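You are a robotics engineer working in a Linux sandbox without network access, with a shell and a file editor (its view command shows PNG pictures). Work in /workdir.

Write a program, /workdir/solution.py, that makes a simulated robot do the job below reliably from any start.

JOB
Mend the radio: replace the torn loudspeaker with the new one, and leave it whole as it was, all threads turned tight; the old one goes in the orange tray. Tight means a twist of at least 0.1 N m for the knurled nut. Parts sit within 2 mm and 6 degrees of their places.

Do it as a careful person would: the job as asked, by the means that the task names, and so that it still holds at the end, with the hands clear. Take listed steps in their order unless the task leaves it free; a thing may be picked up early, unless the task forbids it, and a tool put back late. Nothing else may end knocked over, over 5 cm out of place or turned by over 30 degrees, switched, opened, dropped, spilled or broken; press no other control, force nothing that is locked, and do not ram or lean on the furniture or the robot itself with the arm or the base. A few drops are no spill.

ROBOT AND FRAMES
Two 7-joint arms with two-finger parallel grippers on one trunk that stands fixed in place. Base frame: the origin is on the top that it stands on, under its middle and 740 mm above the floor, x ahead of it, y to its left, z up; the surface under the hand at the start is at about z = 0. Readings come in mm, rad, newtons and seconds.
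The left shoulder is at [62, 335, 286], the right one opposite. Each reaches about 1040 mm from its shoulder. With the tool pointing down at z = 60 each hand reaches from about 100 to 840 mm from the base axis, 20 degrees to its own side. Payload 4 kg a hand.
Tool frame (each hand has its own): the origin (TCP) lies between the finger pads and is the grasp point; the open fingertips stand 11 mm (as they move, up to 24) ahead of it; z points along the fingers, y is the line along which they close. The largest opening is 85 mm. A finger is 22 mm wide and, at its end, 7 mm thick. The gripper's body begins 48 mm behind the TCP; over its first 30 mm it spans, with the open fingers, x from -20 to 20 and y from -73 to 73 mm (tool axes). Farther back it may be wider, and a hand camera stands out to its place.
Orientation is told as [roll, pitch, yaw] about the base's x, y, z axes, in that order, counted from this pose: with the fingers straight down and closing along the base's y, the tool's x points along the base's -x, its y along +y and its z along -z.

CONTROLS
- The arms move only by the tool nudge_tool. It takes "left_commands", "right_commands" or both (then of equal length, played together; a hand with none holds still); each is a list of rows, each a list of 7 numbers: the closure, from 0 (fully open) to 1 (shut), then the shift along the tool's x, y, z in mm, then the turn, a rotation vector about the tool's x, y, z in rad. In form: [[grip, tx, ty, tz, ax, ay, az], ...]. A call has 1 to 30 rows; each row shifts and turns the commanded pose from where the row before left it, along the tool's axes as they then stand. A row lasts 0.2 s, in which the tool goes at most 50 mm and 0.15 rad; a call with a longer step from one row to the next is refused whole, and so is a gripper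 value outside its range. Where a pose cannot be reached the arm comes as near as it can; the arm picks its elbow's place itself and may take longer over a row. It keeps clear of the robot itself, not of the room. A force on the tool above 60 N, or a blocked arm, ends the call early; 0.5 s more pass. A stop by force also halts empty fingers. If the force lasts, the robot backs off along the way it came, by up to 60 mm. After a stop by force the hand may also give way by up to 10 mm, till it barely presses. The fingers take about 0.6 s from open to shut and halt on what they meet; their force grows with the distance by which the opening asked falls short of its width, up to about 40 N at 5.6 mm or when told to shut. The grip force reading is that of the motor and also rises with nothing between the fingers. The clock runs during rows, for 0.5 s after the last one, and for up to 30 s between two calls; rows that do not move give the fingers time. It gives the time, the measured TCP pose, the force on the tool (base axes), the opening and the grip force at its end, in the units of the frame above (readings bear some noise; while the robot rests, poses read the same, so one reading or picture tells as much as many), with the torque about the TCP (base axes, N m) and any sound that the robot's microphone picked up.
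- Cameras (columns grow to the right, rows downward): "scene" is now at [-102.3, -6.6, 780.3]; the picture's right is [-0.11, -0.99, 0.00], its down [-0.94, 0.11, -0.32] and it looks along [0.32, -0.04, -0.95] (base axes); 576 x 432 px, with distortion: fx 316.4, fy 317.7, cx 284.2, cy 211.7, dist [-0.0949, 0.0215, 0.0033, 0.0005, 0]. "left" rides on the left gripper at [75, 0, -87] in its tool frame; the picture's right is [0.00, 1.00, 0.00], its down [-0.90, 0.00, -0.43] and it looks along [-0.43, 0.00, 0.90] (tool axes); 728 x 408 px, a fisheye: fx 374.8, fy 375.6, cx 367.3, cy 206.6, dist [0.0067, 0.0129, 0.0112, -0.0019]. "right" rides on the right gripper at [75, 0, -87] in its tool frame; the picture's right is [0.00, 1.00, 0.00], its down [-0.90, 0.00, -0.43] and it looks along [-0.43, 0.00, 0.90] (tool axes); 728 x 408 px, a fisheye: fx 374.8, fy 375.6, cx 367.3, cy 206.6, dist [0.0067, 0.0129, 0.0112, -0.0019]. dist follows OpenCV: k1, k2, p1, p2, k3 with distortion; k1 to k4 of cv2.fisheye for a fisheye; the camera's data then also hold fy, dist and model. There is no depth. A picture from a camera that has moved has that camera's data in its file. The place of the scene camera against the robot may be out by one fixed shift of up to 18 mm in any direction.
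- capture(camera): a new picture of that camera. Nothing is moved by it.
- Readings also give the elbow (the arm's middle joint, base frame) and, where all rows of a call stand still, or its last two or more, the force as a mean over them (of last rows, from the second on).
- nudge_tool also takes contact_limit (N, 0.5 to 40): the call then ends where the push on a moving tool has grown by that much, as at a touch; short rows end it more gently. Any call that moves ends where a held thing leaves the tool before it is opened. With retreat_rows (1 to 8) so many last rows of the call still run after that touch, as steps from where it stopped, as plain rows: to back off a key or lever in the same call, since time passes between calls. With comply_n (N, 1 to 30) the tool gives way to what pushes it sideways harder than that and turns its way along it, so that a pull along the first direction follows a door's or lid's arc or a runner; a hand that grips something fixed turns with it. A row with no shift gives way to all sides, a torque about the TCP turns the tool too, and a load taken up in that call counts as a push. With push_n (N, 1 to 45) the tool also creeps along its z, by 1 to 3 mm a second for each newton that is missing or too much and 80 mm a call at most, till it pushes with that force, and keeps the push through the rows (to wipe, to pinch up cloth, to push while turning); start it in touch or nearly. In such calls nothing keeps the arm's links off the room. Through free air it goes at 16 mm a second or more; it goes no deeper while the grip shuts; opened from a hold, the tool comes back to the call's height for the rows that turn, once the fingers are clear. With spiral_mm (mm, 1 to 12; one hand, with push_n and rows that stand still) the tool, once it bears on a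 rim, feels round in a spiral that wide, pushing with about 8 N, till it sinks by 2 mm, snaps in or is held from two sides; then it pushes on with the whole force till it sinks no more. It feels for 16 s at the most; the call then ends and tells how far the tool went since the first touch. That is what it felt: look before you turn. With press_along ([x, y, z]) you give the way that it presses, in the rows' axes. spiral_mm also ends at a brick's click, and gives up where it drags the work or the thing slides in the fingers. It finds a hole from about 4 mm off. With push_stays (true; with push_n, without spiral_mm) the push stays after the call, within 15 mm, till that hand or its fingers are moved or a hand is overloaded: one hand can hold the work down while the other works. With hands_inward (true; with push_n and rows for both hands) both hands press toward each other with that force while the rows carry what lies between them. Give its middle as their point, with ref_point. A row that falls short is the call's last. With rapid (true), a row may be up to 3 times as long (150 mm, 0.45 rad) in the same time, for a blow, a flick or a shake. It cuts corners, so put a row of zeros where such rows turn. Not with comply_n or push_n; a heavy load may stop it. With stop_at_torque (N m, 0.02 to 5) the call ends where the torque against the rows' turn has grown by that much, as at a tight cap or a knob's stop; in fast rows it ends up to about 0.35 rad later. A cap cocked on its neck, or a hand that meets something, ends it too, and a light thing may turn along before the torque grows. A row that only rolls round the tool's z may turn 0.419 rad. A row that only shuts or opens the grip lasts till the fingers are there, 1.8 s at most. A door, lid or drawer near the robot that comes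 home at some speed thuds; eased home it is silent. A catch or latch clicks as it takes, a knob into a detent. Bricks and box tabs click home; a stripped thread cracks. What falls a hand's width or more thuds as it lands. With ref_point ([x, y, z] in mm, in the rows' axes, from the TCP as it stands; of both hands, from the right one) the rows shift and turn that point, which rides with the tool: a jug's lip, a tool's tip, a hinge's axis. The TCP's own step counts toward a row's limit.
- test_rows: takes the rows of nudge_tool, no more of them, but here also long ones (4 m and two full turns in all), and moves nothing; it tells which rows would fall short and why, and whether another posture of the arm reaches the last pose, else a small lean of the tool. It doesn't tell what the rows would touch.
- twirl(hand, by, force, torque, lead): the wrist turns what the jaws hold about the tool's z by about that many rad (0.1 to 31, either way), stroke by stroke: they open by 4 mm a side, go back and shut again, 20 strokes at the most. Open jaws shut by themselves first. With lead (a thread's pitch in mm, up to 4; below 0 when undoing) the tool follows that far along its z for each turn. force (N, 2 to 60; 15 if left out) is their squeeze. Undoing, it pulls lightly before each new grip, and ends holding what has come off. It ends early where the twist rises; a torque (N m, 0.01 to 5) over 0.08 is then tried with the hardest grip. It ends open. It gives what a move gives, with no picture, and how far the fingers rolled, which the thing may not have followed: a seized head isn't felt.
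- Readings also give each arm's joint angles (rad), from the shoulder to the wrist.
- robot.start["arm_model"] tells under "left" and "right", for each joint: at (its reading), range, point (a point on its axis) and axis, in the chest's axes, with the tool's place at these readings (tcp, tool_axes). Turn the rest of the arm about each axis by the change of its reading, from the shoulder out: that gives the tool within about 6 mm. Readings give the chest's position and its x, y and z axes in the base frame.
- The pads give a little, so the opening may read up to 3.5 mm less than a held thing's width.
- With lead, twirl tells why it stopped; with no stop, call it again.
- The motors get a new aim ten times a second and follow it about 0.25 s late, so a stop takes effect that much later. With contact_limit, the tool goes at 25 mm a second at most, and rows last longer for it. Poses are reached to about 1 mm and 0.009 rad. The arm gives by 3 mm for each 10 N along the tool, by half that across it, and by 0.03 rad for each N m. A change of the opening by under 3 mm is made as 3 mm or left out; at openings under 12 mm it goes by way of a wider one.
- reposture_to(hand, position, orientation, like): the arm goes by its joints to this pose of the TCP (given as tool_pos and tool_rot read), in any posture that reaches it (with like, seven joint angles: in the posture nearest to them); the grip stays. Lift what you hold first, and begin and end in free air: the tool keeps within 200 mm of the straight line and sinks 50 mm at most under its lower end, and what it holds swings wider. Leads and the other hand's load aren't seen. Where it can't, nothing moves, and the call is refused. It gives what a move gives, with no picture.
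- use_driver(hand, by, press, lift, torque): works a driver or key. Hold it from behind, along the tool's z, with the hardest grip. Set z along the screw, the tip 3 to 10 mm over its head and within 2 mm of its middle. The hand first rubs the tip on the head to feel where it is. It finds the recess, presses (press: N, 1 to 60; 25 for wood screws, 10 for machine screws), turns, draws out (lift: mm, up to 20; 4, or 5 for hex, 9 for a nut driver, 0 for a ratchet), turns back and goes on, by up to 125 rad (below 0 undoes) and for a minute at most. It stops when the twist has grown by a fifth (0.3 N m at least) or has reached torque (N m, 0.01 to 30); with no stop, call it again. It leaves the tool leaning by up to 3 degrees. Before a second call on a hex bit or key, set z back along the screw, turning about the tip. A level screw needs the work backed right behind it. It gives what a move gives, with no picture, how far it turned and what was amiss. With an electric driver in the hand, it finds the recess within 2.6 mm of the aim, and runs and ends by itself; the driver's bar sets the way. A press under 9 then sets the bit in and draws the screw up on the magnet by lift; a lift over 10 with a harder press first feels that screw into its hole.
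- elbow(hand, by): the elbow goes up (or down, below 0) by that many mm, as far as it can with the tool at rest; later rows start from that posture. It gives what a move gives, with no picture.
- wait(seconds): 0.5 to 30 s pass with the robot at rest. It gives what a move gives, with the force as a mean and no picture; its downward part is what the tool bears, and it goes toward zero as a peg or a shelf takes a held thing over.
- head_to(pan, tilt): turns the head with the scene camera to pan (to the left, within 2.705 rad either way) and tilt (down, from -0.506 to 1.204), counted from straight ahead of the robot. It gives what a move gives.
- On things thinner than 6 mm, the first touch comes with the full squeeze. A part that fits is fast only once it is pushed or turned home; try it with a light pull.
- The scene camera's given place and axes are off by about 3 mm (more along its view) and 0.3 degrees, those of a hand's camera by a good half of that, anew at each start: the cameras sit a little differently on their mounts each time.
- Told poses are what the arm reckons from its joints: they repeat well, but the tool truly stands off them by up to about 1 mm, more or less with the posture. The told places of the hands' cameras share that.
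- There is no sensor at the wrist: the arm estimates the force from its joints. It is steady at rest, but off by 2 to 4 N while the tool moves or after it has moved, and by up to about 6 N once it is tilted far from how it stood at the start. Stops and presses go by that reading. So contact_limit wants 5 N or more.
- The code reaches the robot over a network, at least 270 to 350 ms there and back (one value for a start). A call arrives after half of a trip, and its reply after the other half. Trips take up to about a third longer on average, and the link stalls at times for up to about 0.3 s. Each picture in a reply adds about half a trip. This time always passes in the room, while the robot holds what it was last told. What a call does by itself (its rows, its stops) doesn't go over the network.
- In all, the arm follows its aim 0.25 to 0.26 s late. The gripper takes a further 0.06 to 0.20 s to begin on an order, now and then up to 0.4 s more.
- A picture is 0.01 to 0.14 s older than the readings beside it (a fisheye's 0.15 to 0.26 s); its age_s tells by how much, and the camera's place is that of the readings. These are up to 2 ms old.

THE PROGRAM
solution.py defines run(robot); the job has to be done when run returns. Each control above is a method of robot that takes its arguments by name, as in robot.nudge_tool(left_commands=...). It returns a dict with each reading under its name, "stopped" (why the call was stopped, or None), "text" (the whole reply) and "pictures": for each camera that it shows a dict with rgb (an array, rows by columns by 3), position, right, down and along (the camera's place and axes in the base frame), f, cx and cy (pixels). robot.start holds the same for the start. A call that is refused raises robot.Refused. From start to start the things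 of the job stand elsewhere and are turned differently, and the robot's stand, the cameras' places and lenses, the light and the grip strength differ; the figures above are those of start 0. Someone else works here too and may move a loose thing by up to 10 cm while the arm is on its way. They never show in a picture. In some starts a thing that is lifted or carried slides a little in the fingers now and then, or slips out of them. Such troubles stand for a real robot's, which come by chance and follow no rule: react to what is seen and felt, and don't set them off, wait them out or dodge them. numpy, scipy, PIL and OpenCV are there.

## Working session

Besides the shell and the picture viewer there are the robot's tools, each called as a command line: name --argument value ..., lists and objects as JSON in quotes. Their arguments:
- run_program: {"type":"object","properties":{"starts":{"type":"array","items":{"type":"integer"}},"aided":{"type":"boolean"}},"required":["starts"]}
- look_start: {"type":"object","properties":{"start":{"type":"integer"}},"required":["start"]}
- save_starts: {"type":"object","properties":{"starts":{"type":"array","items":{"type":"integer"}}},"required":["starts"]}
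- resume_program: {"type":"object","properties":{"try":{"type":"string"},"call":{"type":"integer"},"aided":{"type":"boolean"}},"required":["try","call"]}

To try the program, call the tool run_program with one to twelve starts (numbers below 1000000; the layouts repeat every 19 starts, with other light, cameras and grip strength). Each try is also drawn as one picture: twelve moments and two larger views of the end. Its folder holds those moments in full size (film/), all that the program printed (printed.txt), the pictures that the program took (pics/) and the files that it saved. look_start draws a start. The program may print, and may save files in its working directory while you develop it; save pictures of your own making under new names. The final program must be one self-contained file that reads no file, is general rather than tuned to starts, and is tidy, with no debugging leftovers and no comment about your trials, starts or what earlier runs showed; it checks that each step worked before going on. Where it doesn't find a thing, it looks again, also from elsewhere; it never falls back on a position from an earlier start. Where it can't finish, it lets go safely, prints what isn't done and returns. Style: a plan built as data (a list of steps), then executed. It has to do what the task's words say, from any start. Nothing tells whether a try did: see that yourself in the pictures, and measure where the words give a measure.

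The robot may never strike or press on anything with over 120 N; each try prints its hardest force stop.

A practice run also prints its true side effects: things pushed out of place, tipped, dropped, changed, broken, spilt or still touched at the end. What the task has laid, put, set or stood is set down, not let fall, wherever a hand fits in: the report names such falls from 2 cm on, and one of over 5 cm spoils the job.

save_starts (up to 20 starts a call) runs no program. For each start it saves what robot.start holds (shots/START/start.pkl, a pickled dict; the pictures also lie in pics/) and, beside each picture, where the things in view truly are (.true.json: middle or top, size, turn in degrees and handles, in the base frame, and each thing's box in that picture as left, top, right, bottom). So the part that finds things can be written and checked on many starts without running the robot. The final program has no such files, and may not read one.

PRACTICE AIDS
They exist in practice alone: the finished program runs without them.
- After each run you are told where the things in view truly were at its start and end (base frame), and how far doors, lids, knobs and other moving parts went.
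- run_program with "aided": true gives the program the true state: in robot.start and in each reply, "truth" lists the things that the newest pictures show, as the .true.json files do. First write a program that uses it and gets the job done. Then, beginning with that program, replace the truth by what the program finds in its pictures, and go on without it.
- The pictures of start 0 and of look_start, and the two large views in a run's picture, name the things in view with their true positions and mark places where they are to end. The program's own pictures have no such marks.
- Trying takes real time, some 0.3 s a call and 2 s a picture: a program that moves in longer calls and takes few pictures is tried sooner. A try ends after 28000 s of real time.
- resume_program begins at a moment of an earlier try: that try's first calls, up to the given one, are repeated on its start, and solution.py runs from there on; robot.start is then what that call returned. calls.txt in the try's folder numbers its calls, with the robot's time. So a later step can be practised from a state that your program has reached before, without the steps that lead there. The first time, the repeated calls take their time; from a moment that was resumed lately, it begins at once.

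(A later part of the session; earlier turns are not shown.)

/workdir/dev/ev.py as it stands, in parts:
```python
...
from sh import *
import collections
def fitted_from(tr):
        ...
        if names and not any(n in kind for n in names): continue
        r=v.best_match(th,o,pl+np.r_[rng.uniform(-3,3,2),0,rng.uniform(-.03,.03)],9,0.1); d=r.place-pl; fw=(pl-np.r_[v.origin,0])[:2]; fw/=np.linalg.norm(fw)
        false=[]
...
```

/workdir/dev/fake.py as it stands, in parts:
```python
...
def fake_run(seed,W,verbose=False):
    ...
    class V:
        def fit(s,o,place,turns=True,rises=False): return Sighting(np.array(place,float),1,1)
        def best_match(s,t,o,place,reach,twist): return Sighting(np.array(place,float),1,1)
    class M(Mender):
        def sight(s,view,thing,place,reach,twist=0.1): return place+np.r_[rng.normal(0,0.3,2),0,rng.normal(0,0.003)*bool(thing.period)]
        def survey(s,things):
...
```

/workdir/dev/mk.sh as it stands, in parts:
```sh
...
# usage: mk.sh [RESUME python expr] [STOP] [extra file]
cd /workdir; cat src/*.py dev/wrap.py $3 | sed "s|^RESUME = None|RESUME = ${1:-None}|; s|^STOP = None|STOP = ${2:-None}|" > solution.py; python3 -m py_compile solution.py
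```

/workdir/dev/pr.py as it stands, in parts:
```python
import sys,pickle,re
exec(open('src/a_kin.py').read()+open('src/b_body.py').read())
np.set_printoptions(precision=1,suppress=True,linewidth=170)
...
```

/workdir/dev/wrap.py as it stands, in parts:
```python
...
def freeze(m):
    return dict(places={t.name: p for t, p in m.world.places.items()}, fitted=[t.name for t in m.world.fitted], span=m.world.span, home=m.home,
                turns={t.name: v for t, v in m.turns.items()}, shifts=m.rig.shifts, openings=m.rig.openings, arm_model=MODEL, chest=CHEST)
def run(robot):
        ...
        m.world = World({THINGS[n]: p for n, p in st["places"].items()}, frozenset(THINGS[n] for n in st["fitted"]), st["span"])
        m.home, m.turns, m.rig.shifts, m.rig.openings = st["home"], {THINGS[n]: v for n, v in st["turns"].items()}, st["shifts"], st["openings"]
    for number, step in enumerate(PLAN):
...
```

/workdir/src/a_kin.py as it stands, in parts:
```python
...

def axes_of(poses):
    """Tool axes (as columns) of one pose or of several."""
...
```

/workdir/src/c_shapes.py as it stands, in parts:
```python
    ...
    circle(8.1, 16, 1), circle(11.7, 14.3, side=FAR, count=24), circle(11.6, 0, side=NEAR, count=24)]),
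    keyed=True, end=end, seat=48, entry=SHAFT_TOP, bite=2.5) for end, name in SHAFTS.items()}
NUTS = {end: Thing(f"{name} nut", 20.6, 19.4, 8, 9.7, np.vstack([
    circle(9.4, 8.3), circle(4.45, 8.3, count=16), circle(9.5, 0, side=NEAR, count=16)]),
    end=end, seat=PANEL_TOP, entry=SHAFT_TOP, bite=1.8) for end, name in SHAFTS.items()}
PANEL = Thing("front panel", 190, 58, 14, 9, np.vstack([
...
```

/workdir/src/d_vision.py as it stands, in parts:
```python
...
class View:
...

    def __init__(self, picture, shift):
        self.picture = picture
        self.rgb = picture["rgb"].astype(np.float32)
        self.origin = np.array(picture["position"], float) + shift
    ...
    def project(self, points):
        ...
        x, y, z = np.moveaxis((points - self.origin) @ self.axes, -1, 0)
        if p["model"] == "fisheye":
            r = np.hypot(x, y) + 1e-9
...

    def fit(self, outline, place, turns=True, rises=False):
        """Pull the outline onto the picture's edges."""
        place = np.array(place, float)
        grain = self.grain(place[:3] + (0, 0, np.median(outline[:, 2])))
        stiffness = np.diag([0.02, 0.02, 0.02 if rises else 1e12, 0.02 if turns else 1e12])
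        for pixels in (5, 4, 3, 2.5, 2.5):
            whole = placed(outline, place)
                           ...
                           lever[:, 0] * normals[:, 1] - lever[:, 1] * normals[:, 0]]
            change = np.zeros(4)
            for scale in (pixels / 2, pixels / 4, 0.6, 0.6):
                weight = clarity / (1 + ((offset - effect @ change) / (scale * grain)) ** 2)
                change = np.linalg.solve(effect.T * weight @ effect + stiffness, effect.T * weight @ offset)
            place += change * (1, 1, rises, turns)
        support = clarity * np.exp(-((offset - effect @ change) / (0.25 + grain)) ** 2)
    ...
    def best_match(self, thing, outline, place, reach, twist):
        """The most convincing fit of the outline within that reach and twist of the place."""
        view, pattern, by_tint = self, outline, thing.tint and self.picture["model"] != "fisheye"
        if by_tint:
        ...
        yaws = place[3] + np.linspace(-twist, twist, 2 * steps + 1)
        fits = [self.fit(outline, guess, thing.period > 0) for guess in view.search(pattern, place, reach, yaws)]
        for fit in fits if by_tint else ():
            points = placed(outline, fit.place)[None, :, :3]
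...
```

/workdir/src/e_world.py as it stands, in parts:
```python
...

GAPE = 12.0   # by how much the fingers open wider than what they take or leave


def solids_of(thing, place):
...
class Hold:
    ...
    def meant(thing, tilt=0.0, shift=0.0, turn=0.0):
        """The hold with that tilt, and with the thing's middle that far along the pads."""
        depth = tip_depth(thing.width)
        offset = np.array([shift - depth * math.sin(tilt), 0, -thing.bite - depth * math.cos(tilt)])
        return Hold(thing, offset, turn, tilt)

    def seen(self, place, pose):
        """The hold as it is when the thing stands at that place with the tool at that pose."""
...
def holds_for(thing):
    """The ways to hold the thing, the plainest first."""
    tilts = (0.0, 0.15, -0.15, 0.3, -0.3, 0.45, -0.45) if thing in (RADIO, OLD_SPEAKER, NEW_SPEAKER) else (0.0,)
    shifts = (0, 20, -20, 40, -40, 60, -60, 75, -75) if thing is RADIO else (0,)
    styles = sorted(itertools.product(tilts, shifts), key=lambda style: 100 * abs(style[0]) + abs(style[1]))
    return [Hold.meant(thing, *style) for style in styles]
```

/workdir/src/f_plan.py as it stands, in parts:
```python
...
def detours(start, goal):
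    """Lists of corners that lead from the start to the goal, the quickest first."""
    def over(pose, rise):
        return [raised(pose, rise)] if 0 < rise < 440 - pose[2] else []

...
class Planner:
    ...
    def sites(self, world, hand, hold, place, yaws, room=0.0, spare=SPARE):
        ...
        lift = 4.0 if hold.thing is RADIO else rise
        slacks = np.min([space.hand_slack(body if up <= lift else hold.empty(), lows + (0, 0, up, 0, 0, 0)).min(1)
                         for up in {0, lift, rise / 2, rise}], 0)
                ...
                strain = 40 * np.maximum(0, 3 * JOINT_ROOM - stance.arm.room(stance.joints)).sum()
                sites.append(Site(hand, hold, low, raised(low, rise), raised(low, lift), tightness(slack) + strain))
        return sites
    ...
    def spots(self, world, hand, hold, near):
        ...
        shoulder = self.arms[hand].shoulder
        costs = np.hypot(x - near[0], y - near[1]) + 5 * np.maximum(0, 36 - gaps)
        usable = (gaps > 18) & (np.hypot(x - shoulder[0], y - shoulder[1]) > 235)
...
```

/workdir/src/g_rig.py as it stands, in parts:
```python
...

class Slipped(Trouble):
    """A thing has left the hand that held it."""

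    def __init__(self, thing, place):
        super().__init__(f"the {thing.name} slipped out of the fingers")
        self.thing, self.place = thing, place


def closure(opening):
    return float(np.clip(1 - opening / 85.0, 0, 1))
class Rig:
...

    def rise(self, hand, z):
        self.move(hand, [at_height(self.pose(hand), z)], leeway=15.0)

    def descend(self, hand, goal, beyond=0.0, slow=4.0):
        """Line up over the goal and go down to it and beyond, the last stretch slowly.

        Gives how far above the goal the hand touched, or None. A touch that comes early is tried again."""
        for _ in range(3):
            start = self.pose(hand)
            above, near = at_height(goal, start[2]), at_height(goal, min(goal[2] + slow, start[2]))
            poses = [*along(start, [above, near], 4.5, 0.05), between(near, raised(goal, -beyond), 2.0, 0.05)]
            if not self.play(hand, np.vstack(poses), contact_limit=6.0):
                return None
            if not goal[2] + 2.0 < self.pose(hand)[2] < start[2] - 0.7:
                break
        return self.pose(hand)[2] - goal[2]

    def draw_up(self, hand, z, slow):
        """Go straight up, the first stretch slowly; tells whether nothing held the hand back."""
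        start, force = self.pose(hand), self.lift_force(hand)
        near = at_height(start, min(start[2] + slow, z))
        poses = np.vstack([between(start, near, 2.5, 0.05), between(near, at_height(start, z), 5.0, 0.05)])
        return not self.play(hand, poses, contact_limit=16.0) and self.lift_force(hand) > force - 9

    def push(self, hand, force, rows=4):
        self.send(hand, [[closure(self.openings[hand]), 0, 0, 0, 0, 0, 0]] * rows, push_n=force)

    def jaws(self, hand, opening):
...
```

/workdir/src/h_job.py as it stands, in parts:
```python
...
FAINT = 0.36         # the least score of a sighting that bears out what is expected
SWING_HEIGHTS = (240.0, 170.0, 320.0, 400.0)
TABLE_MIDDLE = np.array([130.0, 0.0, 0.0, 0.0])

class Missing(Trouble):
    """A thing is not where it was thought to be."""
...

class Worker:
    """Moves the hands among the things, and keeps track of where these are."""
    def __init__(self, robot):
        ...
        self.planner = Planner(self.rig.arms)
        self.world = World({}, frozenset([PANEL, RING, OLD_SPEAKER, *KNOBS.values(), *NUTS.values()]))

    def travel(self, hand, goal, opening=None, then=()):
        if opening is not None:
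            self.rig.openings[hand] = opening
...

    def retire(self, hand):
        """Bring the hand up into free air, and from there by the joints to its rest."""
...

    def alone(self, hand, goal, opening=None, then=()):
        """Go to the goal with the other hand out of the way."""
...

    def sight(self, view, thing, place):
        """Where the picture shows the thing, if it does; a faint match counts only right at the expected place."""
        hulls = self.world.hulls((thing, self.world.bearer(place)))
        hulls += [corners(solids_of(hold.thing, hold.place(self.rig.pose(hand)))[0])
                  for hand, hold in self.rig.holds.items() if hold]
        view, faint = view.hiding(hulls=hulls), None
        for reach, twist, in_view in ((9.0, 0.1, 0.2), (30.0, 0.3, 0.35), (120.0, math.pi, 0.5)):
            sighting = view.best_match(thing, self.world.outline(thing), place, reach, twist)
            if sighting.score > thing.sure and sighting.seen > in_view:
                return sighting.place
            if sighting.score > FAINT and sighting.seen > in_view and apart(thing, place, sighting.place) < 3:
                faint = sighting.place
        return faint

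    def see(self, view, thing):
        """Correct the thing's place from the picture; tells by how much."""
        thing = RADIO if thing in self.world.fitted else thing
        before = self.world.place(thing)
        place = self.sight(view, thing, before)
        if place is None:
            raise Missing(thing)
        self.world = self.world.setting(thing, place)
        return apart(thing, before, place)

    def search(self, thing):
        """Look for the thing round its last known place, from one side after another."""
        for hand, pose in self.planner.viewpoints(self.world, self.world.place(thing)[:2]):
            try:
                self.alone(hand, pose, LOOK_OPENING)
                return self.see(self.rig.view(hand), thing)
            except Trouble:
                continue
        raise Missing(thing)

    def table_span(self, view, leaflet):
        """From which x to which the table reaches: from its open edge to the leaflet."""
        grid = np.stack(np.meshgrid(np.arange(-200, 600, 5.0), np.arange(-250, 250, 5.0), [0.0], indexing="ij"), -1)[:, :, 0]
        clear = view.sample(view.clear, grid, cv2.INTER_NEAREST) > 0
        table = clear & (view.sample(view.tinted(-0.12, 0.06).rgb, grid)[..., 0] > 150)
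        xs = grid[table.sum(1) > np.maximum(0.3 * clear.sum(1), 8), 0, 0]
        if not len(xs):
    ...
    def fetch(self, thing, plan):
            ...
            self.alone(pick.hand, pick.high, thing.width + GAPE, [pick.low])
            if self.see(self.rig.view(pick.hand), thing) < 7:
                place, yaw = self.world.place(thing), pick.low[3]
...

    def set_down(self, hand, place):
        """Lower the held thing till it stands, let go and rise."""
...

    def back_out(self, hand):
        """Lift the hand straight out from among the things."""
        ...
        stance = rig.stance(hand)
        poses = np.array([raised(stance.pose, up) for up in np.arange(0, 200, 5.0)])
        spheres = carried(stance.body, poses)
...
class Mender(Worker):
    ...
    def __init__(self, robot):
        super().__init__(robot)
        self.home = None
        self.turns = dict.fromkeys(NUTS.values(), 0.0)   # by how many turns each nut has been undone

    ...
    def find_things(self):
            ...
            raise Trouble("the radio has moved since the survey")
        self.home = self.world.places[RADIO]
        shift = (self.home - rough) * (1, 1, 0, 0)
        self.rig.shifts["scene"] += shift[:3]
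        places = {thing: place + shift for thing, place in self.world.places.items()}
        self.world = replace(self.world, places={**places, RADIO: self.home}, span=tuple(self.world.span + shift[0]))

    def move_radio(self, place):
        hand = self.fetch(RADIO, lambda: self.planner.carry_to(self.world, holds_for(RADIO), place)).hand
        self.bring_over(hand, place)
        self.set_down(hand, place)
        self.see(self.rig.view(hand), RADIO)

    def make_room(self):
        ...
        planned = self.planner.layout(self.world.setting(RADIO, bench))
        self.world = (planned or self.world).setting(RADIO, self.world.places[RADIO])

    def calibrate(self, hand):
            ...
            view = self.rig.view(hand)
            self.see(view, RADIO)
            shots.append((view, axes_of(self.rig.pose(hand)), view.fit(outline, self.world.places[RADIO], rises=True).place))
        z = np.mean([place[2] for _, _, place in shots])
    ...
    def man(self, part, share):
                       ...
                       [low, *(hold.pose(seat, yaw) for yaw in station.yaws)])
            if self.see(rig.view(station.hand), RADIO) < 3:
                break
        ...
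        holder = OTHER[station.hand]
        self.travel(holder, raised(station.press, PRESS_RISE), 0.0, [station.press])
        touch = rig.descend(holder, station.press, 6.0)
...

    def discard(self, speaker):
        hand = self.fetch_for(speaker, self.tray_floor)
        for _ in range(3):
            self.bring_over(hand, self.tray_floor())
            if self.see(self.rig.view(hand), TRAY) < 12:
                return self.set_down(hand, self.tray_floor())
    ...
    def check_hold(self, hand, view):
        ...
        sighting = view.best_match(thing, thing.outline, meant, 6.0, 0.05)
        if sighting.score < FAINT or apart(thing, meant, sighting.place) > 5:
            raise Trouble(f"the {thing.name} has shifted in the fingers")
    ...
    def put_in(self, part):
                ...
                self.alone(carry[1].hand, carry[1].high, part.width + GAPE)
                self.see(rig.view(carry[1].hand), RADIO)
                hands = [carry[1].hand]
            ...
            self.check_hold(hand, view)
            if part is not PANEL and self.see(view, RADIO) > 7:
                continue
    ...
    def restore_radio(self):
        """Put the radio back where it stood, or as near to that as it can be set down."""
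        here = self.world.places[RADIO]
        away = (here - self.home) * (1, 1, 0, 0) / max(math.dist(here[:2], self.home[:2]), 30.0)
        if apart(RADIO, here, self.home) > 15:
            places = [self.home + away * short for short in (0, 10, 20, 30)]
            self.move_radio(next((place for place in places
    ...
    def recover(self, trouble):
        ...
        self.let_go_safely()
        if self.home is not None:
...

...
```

```bash
cd /workdir && python3 - <<'E'
p='src/d_vision.py'; s=open(p).read()
s=s.replace('''    def fit(self, outline, place, turns=True, rises=False):
        """Pull the outline onto the picture's edges."""
        place = np.array(place, float)
        grain = self.grain(place[:3] + (0, 0, np.median(outline[:, 2])))
        stiffness = np.diag([0.02, 0.02, 0.02 if rises else 1e12, 0.02 if turns else 1e12])
''','''    def fit(self, outline, place, turns=True, give=0.0):
        """Pull the outline onto the picture's edges; its height may give by about so many mm."""
        place, level = np.array(place, float), place[2]
        grain = self.grain(place[:3] + (0, 0, np.median(outline[:, 2])))
        stiffness = np.diag([0.02, 0.02, 1 / (give ** 2 + 1e-9), 0.02 if turns else 1e12])
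''')
s=s.replace('''            change = np.zeros(4)
            for scale''','''            change, pull = np.zeros(4), stiffness[2] * (level - place[2])
            for scale''')
s=s.replace("effect.T * weight @ offset)","effect.T * weight @ offset + pull)")
s=s.replace("place += change * (1, 1, rises, turns)","place += change * (1, 1, give > 0, turns)")
s=s.replace('''        fits = [self.fit(outline, guess, thing.period > 0) for guess in view.search(pattern, place, reach, yaws)]
''','''        give = self.give * (thing.period > 0)
        fits = [self.fit(outline, guess, thing.period > 0, give) for guess in view.search(pattern, place, reach, yaws)]
        fits = [replace(fit, place=np.r_[fit.place[:2], place[2], fit.place[3]]) for fit in fits
                if abs(fit.place[2] - place[2]) < 2.5 + 2 * give]
''')
s=s.replace('''    def __init__(self, picture, shift):
        self.picture = picture
''','''    def __init__(self, picture, shift, give=0.0):
        self.picture, self.give = picture, give
''')
open(p,'w').write(s)
E
cd dev; cat common.py; for g in 0 0.5 1.5; do echo give $g; sed "s/r=v.best_match/v.give=$g; r=v.best_match/" ev.py > /tmp/ev2.py; PYTHONPATH=. python3 /tmp/ev2.py 027_0 027_7 027_15 027_1 radio panel ring tray | cut -c1-200; done
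```

```text
from lib import *
import time,json
from truths import truths
def T(tr,name): return [t for t in tr if t['name']==name and 'centre' in t]
def start(s): return pickle.load(open(f'/workdir/shots/{s}/start.pkl','rb'))
REV={7:((-102,-140,84),(0,165,90),215),9:((-68,24,90),None,310),16:((-66,-7,90),(97,128,-68),315),18:((-127,135,90),None,265)}
def true_world(s):
    tr=truths(s); L=s%19; P={}
    def pl(t): return np.array([*t['centre'][:2],0,math.radians(t['yaw'])])
    P[RADIO]=pl(tr['radio case']); P[NEW_SPEAKER]=pl(tr['new loudspeaker'])
    if 'orange tray' in tr: P[TRAY]=pl(tr['orange tray'])
    else:
        x,y,a=REV[L][1] if L in REV else (135,-140,-90); P[TRAY]=np.array([x,y,0,math.radians(a)])
    if L in REV:
        x,y,a=REV[L][0]; P[LEAFLET]=np.array([x,y,0,math.radians(a)]); span=(x,REV[L][2])
    else:
        p=pl(tr['leaflet']); p[:2]-=heading(p[3]+math.pi/2)*96.5; P[LEAFLET]=p; span=(-50,p[0]+60)
    return World(P,frozenset([PANEL,RING,OLD_SPEAKER,*KNOBS.values(),*NUTS.values()]),span)
def arms_of(r): return {h:Arm(h,r['arm_model'][h],np.array(r['chest position'])) for h in HANDS}
give 0
give 0.5
give 1.5Traceback (most recent call last):
  File "/tmp/ev2.py", line 2, in <module>
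    from sh import *
  File "/workdir/dev/sh.py", line 1, in <module>
    from common import *
  File "/workdir/dev/common.py", line 1, in <module>
    from lib import *
  File "/workdir/dev/lib.py", line 6, in <module>
    exec(compile(SRC,'/tmp/sol_all.py','exec'))
    ~~~~^^^^^^^^^^^^^^^^^^^^^^^^^^^^^^^^^^^^^^^
  File "/tmp/sol_all.py", line 6, in <module>
    import cv2
ModuleNotFoundError: No module named 'cv2'
Traceback (most recent call last):
  File "/tmp/ev2.py", line 2, in <module>
    from sh import *
  File "/workdir/dev/sh.py", line 1, in <module>
    from common import *
  File "/workdir/dev/common.py", line 1, in <module>
    from lib import *
  File "/workdir/dev/lib.py", line 6, in <module>
    exec(compile(SRC,'/tmp/sol_all.py','exec'))
    ~~~~^^^^^^^^^^^^^^^^^^^^^^^^^^^^^^^^^^^^^^^
  File "/tmp/sol_all.py", line 6, in <module>
    import cv2
ModuleNotFoundError: No module named 'cv2'
Traceback (most recent call last):
  File "/tmp/ev2.py", line 2, in <module>
    from sh import *
  File "/workdir/dev/sh.py", line 1, in <module>
    from common import *
  File "/workdir/dev/common.py", line 1, in <module>
    from lib import *
  File "/workdir/dev/lib.py", line 6, in <module>
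    exec(compile(SRC,'/tmp/sol_all.py','exec'))
    ~~~~^^^^^^^^^^^^^^^^^^^^^^^^^^^^^^^^^^^^^^^
  File "/tmp/sol_all.py", line 6, in <module>
    import cv2
ModuleNotFoundError: No module named 'cv2'
```

```bash
cd /workdir/dev; sed -i "s/r=v.best_match/v.give=float(os.environ.get('GIVE',0)); r=v.best_match/; s/^import collections/import collections,os/" ev.py; for g in 0 0.5 1.5; do echo give $g; GIVE=$g python3 ev.py 027_0 027_7 027_15 027_1 radio panel ring tray | cut -c1-175; done
```

```text
give 0
radio+panel          n 70 score min 0.37 med 0.66 seen min 0.09 far -0.6±1.5 side ±1.5 max 4.8 yaw ±0.3 false max 0.49 low [('027_1:18', 0.37, 0.81), ('027_7:34', 0.39, 0.97)]
radio open           n 15 score min 0.48 med 0.63 seen min 0.35 far +0.2±1.0 side ±1.0 max 2.7 yaw ±0.2 false max 0.48 low [('027_7:211', 0.48, 0.48), ('027_7:233', 0.56, 0.9)
orange tray          n  3 score min 0.62 med 0.66 seen min 0.50 far +0.6±0.6 side ±0.4 max 1.9 yaw ±0.2 false max 0.22 low [('027_7:199', 0.62, 0.58), ('027_15:197', 0.66, 0.5
clamp ring w         n  3 score min 0.66 med 0.71 seen min 1.00 far +0.2±0.5 side ±0.6 max 1.3 yaw ±0.3 false max 0.44 low [('027_7:218', 0.66, 1.0), ('027_0:206', 0.71, 1.0)]
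clamp ring w held    n  3 score min 0.59 med 0.75 seen min 0.94 far +0.3±0.5 side ±0.6 max 1.0 yaw ±0.5 false max 0.43 low [('027_7:224', 0.59, 0.98), ('027_0:212', 0.75, 0.96
front panel          n  3 score min 0.69 med 0.82 seen min 0.83 far +0.3±0.5 side ±1.3 max 2.2 yaw ±0.2 false max 0.26 low [('027_7:235', 0.69, 0.83), ('027_0:221', 0.82, 0.83
front panel held     n  3 score min 0.59 med 0.63 seen min 0.65 far +1.1±0.7 side ±0.9 max 2.7 yaw ±0.1 false max 0.57 low [('027_15:238', 0.59, 0.65), ('027_7:240', 0.63, 0.6
give 0.5
radio+panel          n 70 score min 0.45 med 0.69 seen min 0.09 far -0.4±1.3 side ±1.5 max 4.7 yaw ±0.3 false max 0.51 low [('027_7:36', 0.45, 0.89), ('027_7:38', 0.47, 0.96)]
radio open           n 15 score min 0.49 med 0.66 seen min 0.35 far +0.3±1.0 side ±1.0 max 2.7 yaw ±0.2 false max 0.48 low [('027_7:211', 0.49, 0.47), ('027_7:233', 0.58, 0.9)
orange tray          n  3 score min 0.61 med 0.69 seen min 0.50 far +0.6±0.6 side ±0.4 max 1.9 yaw ±0.3 false max 0.22 low [('027_7:199', 0.61, 0.58), ('027_15:197', 0.69, 0.5
clamp ring w         n  3 score min 0.66 med 0.71 seen min 1.00 far +0.2±0.5 side ±0.6 max 1.3 yaw ±0.3 false max 0.44 low [('027_7:218', 0.66, 1.0), ('027_0:206', 0.71, 1.0)]
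clamp ring w held    n  3 score min 0.59 med 0.78 seen min 0.94 far +0.2±0.5 side ±0.6 max 0.9 yaw ±0.5 false max 0.43 low [('027_7:224', 0.59, 0.98), ('027_15:224', 0.78, 0.9
front panel          n  3 score min 0.71 med 0.82 seen min 0.83 far +0.3±0.5 side ±1.4 max 2.2 yaw ±0.2 false max 0.26 low [('027_7:235', 0.71, 0.83), ('027_0:221', 0.82, 0.83
front panel held     n  3 score min 0.66 med 0.71 seen min 0.65 far +1.0±0.8 side ±0.9 max 2.6 yaw ±0.0 false max 0.57 low [('027_7:240', 0.66, 0.65), ('027_15:238', 0.71, 0.6
give 1.5
radio+panel          n 70 score min 0.53 med 0.70 seen min 0.09 far -0.3±1.3 side ±1.5 max 4.8 yaw ±0.3 false max 0.51 low [('027_7:274', 0.53, 0.6), ('027_7:412', 0.55, 0.85)
radio open           n 15 score min 0.51 med 0.67 seen min 0.34 far +0.3±1.0 side ±1.0 max 2.7 yaw ±0.2 false max 0.48 low [('027_7:211', 0.51, 0.47), ('027_7:233', 0.59, 0.9)
orange tray          n  3 score min 0.61 med 0.69 seen min 0.50 far +0.7±0.6 side ±0.4 max 1.9 yaw ±0.3 false max 0.22 low [('027_7:199', 0.61, 0.58), ('027_15:197', 0.69, 0.5
clamp ring w         n  3 score min 0.67 med 0.72 seen min 1.00 far +0.2±0.5 side ±0.6 max 1.3 yaw ±0.3 false max 0.42 low [('027_7:218', 0.67, 1.0), ('027_0:206', 0.72, 1.0)]
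clamp ring w held    n  3 score min 0.63 med 0.78 seen min 0.94 far +0.2±0.5 side ±0.6 max 1.0 yaw ±0.5 false max 0.43 low [('027_7:224', 0.63, 0.98), ('027_15:224', 0.78, 0.9
front panel          n  3 score min 0.71 med 0.82 seen min 0.83 far +0.2±0.5 side ±1.4 max 2.2 yaw ±0.2 false max 0.27 low [('027_7:235', 0.71, 0.83), ('027_0:221', 0.82, 0.83
front panel held     n  3 score min 0.69 med 0.77 seen min 0.65 far +0.9±0.8 side ±0.9 max 2.5 yaw ±0.0 false max 0.57 low [('027_7:240', 0.69, 0.65), ('027_15:238', 0.77, 0.6
```

```bash
cd /workdir && python3 - <<'E'
p='src/d_vision.py'; s=open(p).read()
s=s.replace('''    def __init__(self, picture, shift, give=0.0):
        self.picture, self.give = picture, give
''','''    def __init__(self, picture, shift):
        self.picture, self.on_hand = picture, picture["model"] == "fisheye"
''')
s=s.replace('''        if p["model"] == "fisheye":''','''        if self.on_hand:''')
s=s.replace('''thing.tint and self.picture["model"] != "fisheye"''','''thing.tint and not self.on_hand''')
s=s.replace("give = self.give * (thing.period > 0)","give = 2.0 if self.on_hand and thing.period else 0.0")
open(p,'w').write(s)
p='src/h_job.py'; s=open(p).read()
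s=s.replace("self.world.places[RADIO], rises=True)","self.world.places[RADIO], give=7.0)")
open(p,'w').write(s)
E
cd dev; sed -i "s/v.give=float(os.environ.get('GIVE',0)); //" ev.py; cat > er.py <<'E'
from ev import *
for run in sys.argv[1:]:
    out={'left':[],'right':[]}; cams={int(l.split()[0]):l.split()[2] for l in open(rundir(run)+'/log.txt') if ' capture ' in l}
    for _,m,v,tr,th,o,pl,kind in cases([run]):
        if th is RADIO:
            r=v.best_match(th,o,pl,9,0.1); d=r.place-pl; out[cams[m[0]]].append(f"{m[0]}:({d[0]:+.1f},{d[1]:+.1f})")
    for h,o in out.items(): print(run,h,' '.join(o))
    print([l.strip() for l in open(rundir(run)+'/log.txt') if 'shifts' in l][-1])
E
python3 er.py 027_0 027_7 027_15
```

```text
027_0 left 14:(+2.1,-0.1) 16:(+0.2,-1.1) 18:(-0.8,+0.2) 30:(+0.8,+0.4) 64:(+1.2,+0.1) 162:(+1.3,+1.0) 171:(+1.2,+1.0) 180:(+1.2,+0.1) 212:(+0.4,+0.4) 219:(+0.9,+0.0) 238:(+0.9,+0.1) 262:(+1.3,+0.3) 385:(+1.3,+0.3)
027_0 right 10:(+0.0,-2.1) 22:(-0.3,-2.4) 24:(+0.2,-2.0) 26:(-0.4,-1.0) 47:(-0.5,-1.9) 113:(+0.2,-1.7) 197:(-0.4,-1.6) 246:(-0.1,-1.5) 253:(-0.3,-2.1) 322:(-0.4,-1.4) 329:(+0.4,-2.3) 400:(-0.4,-1.4)
shifts {'left': '[-1.4 -0.2 -0.8]', 'right': '[-0.3 -0.6 -2.0]', 'scene': '[3.3 3.4 0.0]'} [194.6 -26.8 0.0 -1.52]
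027_7 left 14:(+2.3,-0.9) 16:(+2.0,-0.7) 24:(+1.3,-1.2) 26:(+2.5,+0.2) 28:(+1.4,-1.6) 30:(-1.1,-0.3) 57:(+0.9,-0.1) 123:(+0.9,-0.1) 183:(+0.8,+0.2) 211:(+0.6,+0.7) 224:(+0.7,+0.5) 330:(+1.6,+0.7) 337:(+1.0,+0.5) 391:(+0.9,+0.1) 404:(+1.5,+0.0) 412:(+1.6,+0.8) 420:(+0.9,+0.6)
027_7 right 10:(+0.1,-0.4) 34:(-0.7,-1.0) 36:(-0.2,-3.3) 38:(+2.7,-2.8) 40:(+0.6,-1.9) 74:(+1.2,-1.6) 172:(+0.8,-1.1) 194:(+1.6,-1.3) 233:(+1.2,-1.7) 252:(+1.4,-1.8) 260:(+1.4,-1.8) 267:(+1.7,-2.1) 274:(+1.1,-1.9)
shifts {'left': '[-1.3 1.2 0.5]', 'right': '[1.6 1.0 -2.5]', 'scene': '[-3.1 1.2 0.0]'} [173.9 -1.9 0.0 1.58]
027_15 left 24:(-1.0,+0.4) 26:(-0.9,+0.3) 28:(-0.2,+0.4) 40:(-0.5,+0.4) 74:(-0.9,+0.1) 174:(-0.2,-0.2) 183:(-0.8,-0.1) 192:(-0.5,-0.5) 224:(-0.5,-0.1) 231:(-1.3,+0.4) 250:(-0.0,-0.0) 257:(-0.3,+0.3)
027_15 right 10:(+2.8,+3.9) 12:(-0.7,+3.0) 20:(-0.1,+3.3) 32:(+3.1,+2.7) 34:(+0.4,+3.7) 36:(-0.7,+2.0) 57:(+1.4,+1.2) 123:(+0.9,+1.3) 125:(+0.6,+1.5) 209:(+1.1,+2.5)
shifts {'left': '[0.3 -0.0 -2.6]', 'right': '[-1.3 1.2 0.1]', 'scene': '[-8.7 0.1 0.0]'} [263.1 -95.8 0.0 -1.57]
```

```bash
cd /workdir && python3 - <<'E'
def sub(p, pairs):
    s=open(p).read()
    for a,b in pairs:
        assert s.count(a)==1,(p,a,s.count(a))
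        s=s.replace(a,b)
    open(p,'w').write(s)
def between(p,a,b,new):
    s=open(p).read(); i=s.index(a); j=s.index(b,i); open(p,'w').write(s[:i]+new+s[j:])
sub('src/c_shapes.py',[("entry=SHAFT_TOP, bite=2.5)","entry=SHAFT_TOP, bite=2.5, sure=0.42)"),("entry=SHAFT_TOP, bite=1.8)","entry=SHAFT_TOP, bite=1.8, sure=0.44)")])
sub('src/e_world.py',[('''        depth = tip_depth(thing.width)
        offset = np.array([shift - depth * math.sin(tilt), 0, -thing.bite - depth * math.cos(tilt)])
''','''        depth = tip_depth(thing.width)
        bite = max(thing.bite, min(thing.bite, 2.0) + FINGER_WIDTH / 2 * abs(math.sin(tilt)))
        shift += math.copysign(6.0, tilt) * (bite > thing.bite)
        offset = np.array([shift - depth * math.sin(tilt), 0, -bite - depth * math.cos(tilt)])
'''),
('''GAPE = 12.0   # by how much the fingers open wider than what they take or leave
''','''GAPE = 12.0   # by how much the fingers open wider than what they take or leave
FINGER_WIDTH = 22.0
'''),
('''    tilts = (0.0, 0.15, -0.15, 0.3, -0.3, 0.45, -0.45) if thing in (RADIO, OLD_SPEAKER, NEW_SPEAKER) else (0.0,)
    shifts = (0, 20, -20, 40, -40, 60, -60, 75, -75) if thing is RADIO else (0,)
''','''    tilts = np.arange(-3, 4) * 0.15 if thing in (RADIO, PANEL) else np.arange(-5, 6) * 0.15
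    shifts = (0, 20, -20, 40, -40, 60, -60, 75, -75) if thing in (RADIO, PANEL) else (0,)
''')])
between('src/g_rig.py','class Slipped','def closure','''class Slipped(Trouble):
    """A thing has left the hand that held it."""

    def __init__(self, thing, place):
        super().__init__(f"the {thing.name} slipped out of the fingers")
        self.thing, self.place = thing, place


''')
H='src/h_job.py'
between(H,'class Missing','class Worker','')
sub(H,[('''*KNOBS.values(), *NUTS.values()]))

''','''*KNOBS.values(), *NUTS.values()]))
        self.lost = set()   # the things that are not where they were thought to be

''')])
between(H,'    def sight(','    def table_span','''    def sight(self, view, thing, place):
        """Where the picture shows the thing, if it does; a faint match counts only right at the expected place."""
        hulls = self.world.hulls((thing, self.world.bearer(place)))
        hulls += [corners(solids_of(hold.thing, hold.place(self.rig.pose(hand)))[0])
                  for hand, hold in self.rig.holds.items() if hold]
        view, faint = view.hiding(hulls=hulls), None
        for reach, twist, in_view in ((9.0, 0.1, 0.2), (30.0, 0.3, 0.35), (120.0, math.pi, 0.5)):
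            sighting = view.best_match(thing, self.world.outline(thing), place, reach, twist)
            expected = apart(thing, place, sighting.place) < 4.5 and sighting.seen > 0.2
            if sighting.score > thing.sure and (sighting.seen > in_view or expected):
                return sighting.place
            if sighting.score > FAINT and expected:
                faint = sighting.place
        return faint

    def see(self, view, thing):
        """Correct the thing's place from the picture; tells by how much, or None if it doesn't show."""
        before = self.world.place(thing)
        place = self.sight(view, thing, before)
        if place is None:
            self.lost.add(thing)
            return None
        self.lost.discard(thing)
        self.world = self.world.setting(thing, place)
        return apart(thing, before, place)

    def look(self, hand, thing, view=None):
        """See the thing, or the radio that it sits in, from where the hand is, else from higher up and turned."""
        thing = RADIO if thing in self.world.fitted else thing
        start = self.rig.pose(hand)
        change = self.see(view or self.rig.view(hand), thing)
        for rise, turn in ((45, 0), (90, 1.3), (90, -1.3)):
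            if change is None and self.try_travel(hand, start + (0, 0, rise, turn, 0, 0)):
                change = self.see(self.rig.view(hand), thing)
        if change is None:
            raise Trouble(f"the {thing.name} is not to be seen where it was")
        if change < NEARLY and self.rig.pose(hand)[2] > start[2] + 10:
            self.travel(hand, start)
        return change

    def search(self, thing):
        """Look for the thing round its last known place from one side after another, and then all over the table."""
        last = self.world.place(thing)
        table = [np.array([x, y]) for x in np.linspace(*self.world.span, 5)[1::2] for y in (-255, -85, 85, 255)]
        for xy, count in [(last[:2], 4), *((xy, 1) for xy in sorted(table, key=lambda xy: math.dist(xy, last[:2])))]:
            self.world = self.world.setting(thing, (*xy, *last[2:]))
            for hand, pose in self.planner.viewpoints(self.world, xy)[:count]:
                try:
                    self.alone(hand, pose, LOOK_OPENING)
                except Trouble:
                    continue
                if self.see(self.rig.view(hand), thing) is not None:
                    return apart(thing, last, self.world.place(thing))
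        self.world = self.world.setting(thing, last)
        raise Trouble(f"the {thing.name} is nowhere to be seen")

''')
between(H,'    def travel(','    def retire','''    def try_travel(self, hand, goal, then=()):
        """Go to the goal if there is a free way; tells whether there was."""
        space = Space(self.world, self.rig.stance(OTHER[hand]))
        way = route(self.rig.stance(hand), goal, space, then, 0.6 * JOINT_ROOM)
        if way:
            self.rig.move(hand, way[0])
        return bool(way)

    def travel(self, hand, goal, opening=None, then=()):
        if opening is not None:
            self.rig.openings[hand] = opening
        if not self.try_travel(hand, goal, then):
            raise Trouble(f"the {hand} hand finds no free way")

''')
between(H,'    def alone(','    def sight(','''    def alone(self, hand, goal, opening, then=()):
        """Bring the empty hand to the goal with the other hand out of the way."""
        self.retire(OTHER[hand])
        self.rig.openings[hand] = opening
        if not self.try_travel(hand, goal, then):
            self.retire(hand)
            self.travel(hand, goal, opening, then)

''')
sub(H,[("SWING_HEIGHTS =","NEARLY = 7.0         # mm by which a thing may be off without the hand's way being planned anew\nSWING_HEIGHTS ="),
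("if self.see(self.rig.view(pick.hand), thing) < 7:","if self.look(pick.hand, thing) < NEARLY:"),
('''        self.home = None
''','''        self.home = None    # where the radio stood, if it has been moved
        self.bench = None   # where it is worked on
'''),
('''        self.home = self.world.places[RADIO]
        shift = (self.home - rough) * (1, 1, 0, 0)
''','''        radio = self.world.places[RADIO]
        shift = (radio - rough) * (1, 1, 0, 0)
'''),
("RADIO: self.home}","RADIO: radio}"),
('''        self.bring_over(hand, place)
        self.set_down(hand, place)
        self.see(self.rig.view(hand), RADIO)
''','''        if self.home is None:
            self.home = self.rig.holds[hand].place(self.rig.pose(hand)) * (1, 1, 0, 1)
        self.bring_over(hand, place)
        self.set_down(hand, place)
        self.look(hand, RADIO)
'''),
('''        self.world = (planned or self.world).setting(RADIO, self.world.places[RADIO])
''','''        self.bench = self.world.places[RADIO]
        self.world = (planned or self.world).setting(RADIO, self.bench)
'''),
('''            self.see(view, RADIO)
            shots''','''            if self.see(view, RADIO) is None:
                raise Trouble("the radio is not to be seen where it was")
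            shots'''),
("if self.see(rig.view(station.hand), RADIO) < 3:","if self.look(station.hand, RADIO) < 4:"),
('''    def discard(self, speaker):
''','''    def discard(self, speaker):
        if self.world.bearer(self.world.place(speaker)) is TRAY:
            return
'''),
("if self.see(self.rig.view(hand), TRAY) < 12:","if self.look(hand, TRAY) < NEARLY:"),
("self.see(rig.view(carry[1].hand), RADIO)","self.look(carry[1].hand, RADIO)"),
("if part is not PANEL and self.see(view, RADIO) > 7:","if part is not PANEL and self.look(hand, RADIO, view) > NEARLY:"),
("apart(thing, meant, sighting.place) > 5:","apart(thing, meant, sighting.place) > (5 if thing.period else 2.5):"),
('''        here = self.world.places[RADIO]
        away = (here - self.home) * (1, 1, 0, 0) / max(math.dist(here[:2], self.home[:2]), 30.0)
        if apart(RADIO, here, self.home) > 15:
''','''        here = self.world.places[RADIO]
        if self.home is not None and apart(RADIO, here, self.home) > 15:
            away = (here - self.home) * (1, 1, 0, 0) / max(math.dist(here[:2], self.home[:2]), 30.0)
'''),
('''        """Put the radio back where it stood, or as near to that as it can be set down."""
''','''        """Put the radio back where it stood, or as near to that as it can be set down."""
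        self.bench = None
'''),
('''        self.let_go_safely()
        if self.home is not None:
            if isinstance(trouble, (Slipped, Missing)):
                self.search(trouble.thing)
''','''            self.lost.add(trouble.thing)
        self.let_go_safely()
        for thing in sorted(self.lost, key=lambda thing: -thing.length):
            self.search(thing)
        if self.bench is not None and apart(RADIO, self.bench, self.world.places[RADIO]) > 20:
            self.make_room()
'''),
])
between(H,'    def set_down(','    def back_out','''    def lower(self, hand, place):
        """Lower the held thing till it stands; tells how far above the place that is."""
        hold = self.rig.holds[hand]
        touch = self.rig.descend(hand, hold.pose(place, self.rig.pose(hand)[3]), 8.0)
        return math.inf if touch is None else touch

    def leave(self, hand, place):
        """Let go of the thing, which stands at the height of that place, and rise."""
        rig, hold = self.rig, self.rig.holds[hand]
        stood = hold.place(rig.pose(hand))
        stood[2] = place[2]
        rig.let_go(hand)
        self.world = self.world.setting(hold.thing, stood)
        rig.rise(hand, rig.pose(hand)[2] + hover_rise(self.world, place))

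    def set_down(self, hand, place):
        if self.lower(hand, place) > 12:
            raise Trouble(f"the {self.rig.holds[hand].thing.name} finds no footing")
        self.leave(hand, place)

    def stow(self, hand, near):
        """Set the held thing aside on the table. An early touch is believed once it recurs at another spot."""
        hold, tried, touch = self.rig.holds[hand], [], 0.0
        for sites in itertools.islice(self.planner.spots(self.world, hand, hold, near), 40):
            site = all(math.dist(sites[0].low[:2], xy) > 40 for xy in tried) and self.bring(hand, sites)
            if site:
                earlier, touch = touch, self.lower(hand, hold.place(site.low))
                if touch < 4 or abs(touch - earlier) < 2:
                    return self.leave(hand, hold.place(site.low))
                self.rig.rise(hand, max(site.lifted[2], self.rig.pose(hand)[2] + 4))
                tried.append(site.low[:2])
        raise Trouble(f"there is no room for the {hold.thing.name}")

''')
sub('dev/wrap.py',[("home=m.home,","home=m.home, bench=m.bench,"),("        m.home, m.turns","        m.bench = st.get('bench', m.world.places.get(RADIO))\n        m.home, m.turns")])
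sub('dev/fake.py',[("turns=True,rises=False","turns=True,give=0"),("def sight(s,view,thing,place,reach,twist=0.1)","def sight(s,view,thing,place)")])
E
cd dev; cat > d5.py <<'E'
from sh import *
def state(run,k):
    st=pickle.load(open(rundir(run)+'/state%02d.pkl'%k,'rb'))
    W=World({THINGS[n]:p for n,p in st['places'].items()},frozenset(THINGS[n] for n in st['fitted']),st['span'])
    return W,Planner({h:Arm(h,st['arm_model'][h],np.array(st['chest'])) for h in HANDS}),st
if __name__=='__main__':
    W,P,st=state('027_15',18); N=NUTS[1]
    for xy in [(91,-6),(80,0),(70,10),(60,45),(30,60),(0,66),(-30,58),(100,60)]:
        w=W.setting(N,(*xy,0,0)); t=time.time(); seat=w.seat(N); c=P.carry_to(w,holds_for(N),seat); r=c or P.relay(w,holds_for(N),seat)
        print(xy,bool(c),r and (r[0].hand,round(r[0].hold.tilt,2),r[0].low.round(1),r[1].low.round(1)),round(time.time()-t,1))
E
python3 d5.py
```

```text
(91, -6) False None 0.3
(80, 0) False None 0.3
(70, 10) False None 0.3
(60, 45) False None 0.2
(30, 60) False None 0.2
(0, 66) False None 0.2
(-30, 58) False None 0.2
(100, 60) False ('right', np.float64(-0.3), array([101.1,  60.3,  28.1,  -2.9,   0.3,   0.1]), array([ 283.3, -240.6,   28.1,   -3.7,    0.3,   -0.1])) 0.5
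```

```bash
cd /workdir/dev; cat > d6.py <<'E'
from d5 import *
W,P,st=state('027_15',18); N=NUTS[1]; np.set_printoptions(precision=0,suppress=True,linewidth=150)
xy=tuple(map(float,sys.argv[1:3])); w=W.setting(N,(*xy,0,0)); print({t.name:p.round(0) for t,p in w.places.items()})
for hand in HANDS:
    sp=P.space(w,hand,(N,))
    for hold in holds_for(N)[1:]:
        best=None
        for yaw in P.yaws(w,hand,N,w.place(N)):
            low=hold.pose(w.place(N),yaw); s=sp.hand_slack(hold.body(),[low,raised(low,20),raised(low,40)])
            if best is None or s.min()>best[0].min(): best=(s,yaw,low)
        print(hand,round(hold.tilt,2),round(best[1],2),best[0].min(0),best[0].min(1),bool(P.posture(hand,best[2],hold.body(),sp)))
E
python3 d6.py 91 -6
```

```text
{'leaflet': array([321.,  -2.,   0.,  -2.]), 'orange tray': array([182.,  58.,   0.,  -0.]), 'radio': array([263., -96.,   0.,  -2.]), 'volume knob': array([283.,  60.,   0.,  -2.]), 'tuning knob': array([ 328., -300.,    0.,   -1.]), 'tuning nut': array([91., -6.,  0.,  0.]), 'torn loudspeaker': array([183.,  58.,   4.,  -2.])}
left -0.15 2.88 [  9. 212. 143. 234.  12. -23.] [-23. -23. -20.] True
left 0.15 -0.26 [-27. 214. 181. 192.  12. -23.] [-27. -23. -20.] True
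left -0.3 3.14 [ 27. 229. 120. 251.  11. -16.] [-14. -16. -16.] True
left 0.3 -0.0 [ -8. 211. 162. 211.  11. -16.] [ -9. -16. -16.] True
left -0.45 3.14 [ 45. 233. 101. 259.   5. -14.] [ -8.  -9. -14.] True
left 0.45 -0.0 [ 14. 215. 144. 232.   5. -14.] [ -2.  -9. -14.] True
left -0.6 3.14 [ 56. 239.  83. 218.   0. -11.] [  0.  -2. -11.] True
left 0.6 -0.0 [ 35. 222. 128. 218.   0. -11.] [  0.  -2. -11.] True
left -0.75 3.4 [ 52. 265.  71. 188. -10. -14.] [-10.  -4. -14.] True
left 0.75 -0.0 [ 56. 232.  83. 181.  -5.  -9.] [-5.  3. -9.] True
right -0.15 -3.4 [  9. 241. 143. 234.  12. -23.] [-23. -23. -20.] True
right 0.15 -0.26 [-27. 215. 181. 192.  12. -23.] [-27. -23. -20.] True
right -0.3 -3.14 [ 27. 239. 120. 251.  11. -16.] [-14. -16. -16.] True
right 0.3 -0.0 [ -8. 223. 162. 211.  11. -16.] [ -9. -16. -16.] True
right -0.45 -3.14 [ 45. 244. 101. 259.   5. -14.] [ -8.  -9. -14.] True
right 0.45 -0.0 [ 14. 227. 144. 232.   5. -14.] [ -2.  -9. -14.] True
right -0.6 -3.14 [ 56. 249.  83. 218.   0. -11.] [  0.  -2. -11.] True
right 0.6 -0.0 [ 35. 233. 128. 218.   0. -11.] [  0.  -2. -11.] True
right -0.75 -2.88 [ 52. 229.  71. 188. -10. -14.] [-10.  -4. -14.] True
right 0.75 -0.0 [ 56. 242.  83. 181.  -5.  -9.] [-5.  3. -9.] True
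```

```bash
cd /workdir && cat > dev/ed.py <<'E'
def sub(p, *pairs):
    s=open('/workdir/src/'+p).read()
    for a,b in pairs:
        assert s.count(a)==1,(p,a,s.count(a))
        s=s.replace(a,b)
    open('/workdir/src/'+p,'w').write(s)
def span(p,a,b,new):
    s=open('/workdir/src/'+p).read(); assert s.count(a)==1,(a,s.count(a)); i=s.index(a); j=s.index(b,i) if b else len(s); open('/workdir/src/'+p,'w').write(s[:i]+new+s[j:])
E
cd dev && python3 - <<'E'
from ed import *
sub('a_kin.py',('''def axes_of(poses):''','''def backed(poses, by):
    """One pose or several, drawn back along the tool till they are so much higher."""
    poses = np.array(poses, float)
    back = axes_of(poses)[..., 2]
    poses[..., :3] += by * back / back[..., 2:]
    return poses


def axes_of(poses):'''))
sub('f_plan.py',("hold.empty(), lows + (0, 0, up, 0, 0, 0)).min(1)","hold.empty(), backed(lows, up)).min(1)"),
("Site(hand, hold, low, raised(low, rise), raised(low, lift),","Site(hand, hold, low, backed(low, rise), backed(low, lift),"),
("raised(station.press, PRESS_RISE)","backed(station.press, PRESS_RISE)"),
('''    def over(pose, rise):
        return [raised(pose, rise)] if''','''    def over(pose, rise):
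        return [backed(pose, min(rise, 60)) + (0, 0, max(rise - 60, 0), 0, 0, 0)] if'''),
("costs = np.hypot(x - near[0], y - near[1]) + 5 * np.maximum(0, 36 - gaps)",
 "costs = (np.hypot(x - near[0], y - near[1]) / 2 + 5 * np.maximum(0, 36 - gaps)\n                 + np.maximum(0, 190 - np.hypot(x, y)) + np.maximum(0, np.abs(y) - 220))"))
span('g_rig.py','    def rise(','    def push(','''    def rise(self, hand, z):
        """Draw the hand back along its tool to that height."""
        pose = self.pose(hand)
        self.move(hand, [backed(pose, z - pose[2])], leeway=15.0)

    def descend(self, hand, goal, beyond=0.0, slow=4.0):
        """Line the tool up with the goal and go down along it to there and beyond, the last stretch slowly.

        Gives how far above the goal the hand touched, or None. A touch that comes early is tried again."""
        for _ in range(3):
            start = self.pose(hand)
            above, near = backed(goal, start[2] - goal[2]), backed(goal, min(slow, start[2] - goal[2]))
            poses = [*along(start, [above, near], 4.5, 0.05), between(near, backed(goal, -beyond), 2.0, 0.05)]
            if not self.play(hand, np.vstack(poses), contact_limit=6.0):
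                return None
            if not goal[2] + 2.0 < self.pose(hand)[2] < start[2] - 0.7:
                break
        return self.pose(hand)[2] - goal[2]

    def draw_up(self, hand, z, slow):
        """Rise to that height, the first stretch slowly; tells whether nothing held the hand back."""
        start, force = self.pose(hand), self.lift_force(hand)
        near, top = backed(start, min(slow, z - start[2])), backed(start, z - start[2])
        poses = np.vstack([between(start, near, 2.5, 0.05), between(near, top, 5.0, 0.05)])
        return not self.play(hand, poses, contact_limit=16.0) and self.lift_force(hand) > force - 9

''')
sub('h_job.py',("self.travel(holder, raised(station.press, PRESS_RISE)","self.travel(holder, backed(station.press, PRESS_RISE)"),
("poses = np.array([raised(stance.pose, up) for up","poses = np.array([backed(stance.pose, up) for up"))
E
cat > d7.py <<'E'
from d5 import *
W,P,st=state('027_0',18); N=THINGS[sys.argv[1]]
W=World({t:p for t,p in W.places.items() if t in (LEAFLET,RADIO)},frozenset([PANEL]),W.span)
for x in (100,85,70,55,35,0,-30):
    row=''
    for y in (0,20,40,55,70,85,100,130,160,200,230,260,300,340,380):
        w=W.setting(N,(x,y,0,0))
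        if gap_to_boxes(np.array([[[x,y,8,N.width/2]]]),STAND)[0]<0: row+='  ##'; continue
        r=next((h for h in holds_for(N) for hand in HANDS for s in P.picks(w,hand,h)[:3] if route(replace(P.rests[hand],body=h.empty()),s.high,P.space(w,hand),[s.low])),None)
        row+=' %3s'%('-' if r is None else round(r.tilt/0.15))
    print('%4d'%x,row)
E
python3 d5.py; python3 d7.py "tuning nut"; python3 d7.py "new loudspeaker"
```

```text
(91, -6) False ('left', np.float64(-0.6), array([98.6, -6. , 27.9,  3.1,  0.6, -0. ]), array([ 185.8, -206.2,   27.9,   -0.5,   -0.5,    0.3])) 0.8
(80, 0) False ('right', np.float64(0.75), array([90.4, -0. , 26.9, -0. ,  0.8, -0. ]), array([126.4, -84.8,  26.9,   0.5,   0.6,   0.4])) 1.1
(70, 10) False None 0.2
(60, 45) False ('right', np.float64(-0.75), array([67.4, 52.4, 26.9, -2.4,  0.5,  0.5]), array([256.9, 150. ,  26.9,   0. ,  -0.8,  -0. ])) 0.7
(30, 60) False None 0.2
(0, 66) False None 0.2
(-30, 58) False None 0.2
(100, 60) False ('right', np.float64(-0.3), array([101.1,  60.3,  28.1,  -2.9,   0.3,   0.1]), array([ 178.5, -120. ,   28.1,   -3.1,    0.3,    0. ])) 0.4
 100    3   2   2  -2  -1   0   0   0   0   0  -1  -3  ##  ##   -
  85    5   4   2   2  -2   0   0   0   0   0  -2  -4  ##  ##  ##
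  70    -   -  -4   2  -2   0   0   0   0   0  -2  -5  ##  ##  ##
  55   ##  ##   -  -3  -2  -1   0   0   0   0  -2  -5  ##  ##  ##
  35   ##  ##  ##   -  -2  -1   0   0   0   0  -2   -  ##  ##  ##
   0   ##  ##  ##  ##   -  -1   0   0   0   0  -1  -2   -   -   -
 -30   ##  ##  ##   -  -2  -1   0   0   0   0   0  -1  -2   -   -
 100   -3  -3   1  -1   0   0   0   0   0   0  -1  -3  ##  ##  ##
  85    5  -5  -3   1  -1   0   0   0   0   0  -1   -  ##  ##  ##
  70   ##  ##   -   1  -1   0   0   0   0   0  -2  ##  ##  ##  ##
  55   ##  ##  ##   -  -1   0   0   0   0   0  -1  ##  ##  ##  ##
  35   ##  ##  ##  ##   -  -1   0   0   0   0  -1   -  ##  ##  ##
   0   ##  ##  ##  ##  ##  -1   0   0   0   0  -1  -2  ##  ##   -
 -30   ##  ##  ##  ##   -  -1   0   0   0   0   0  -1  -2  -2   -
```

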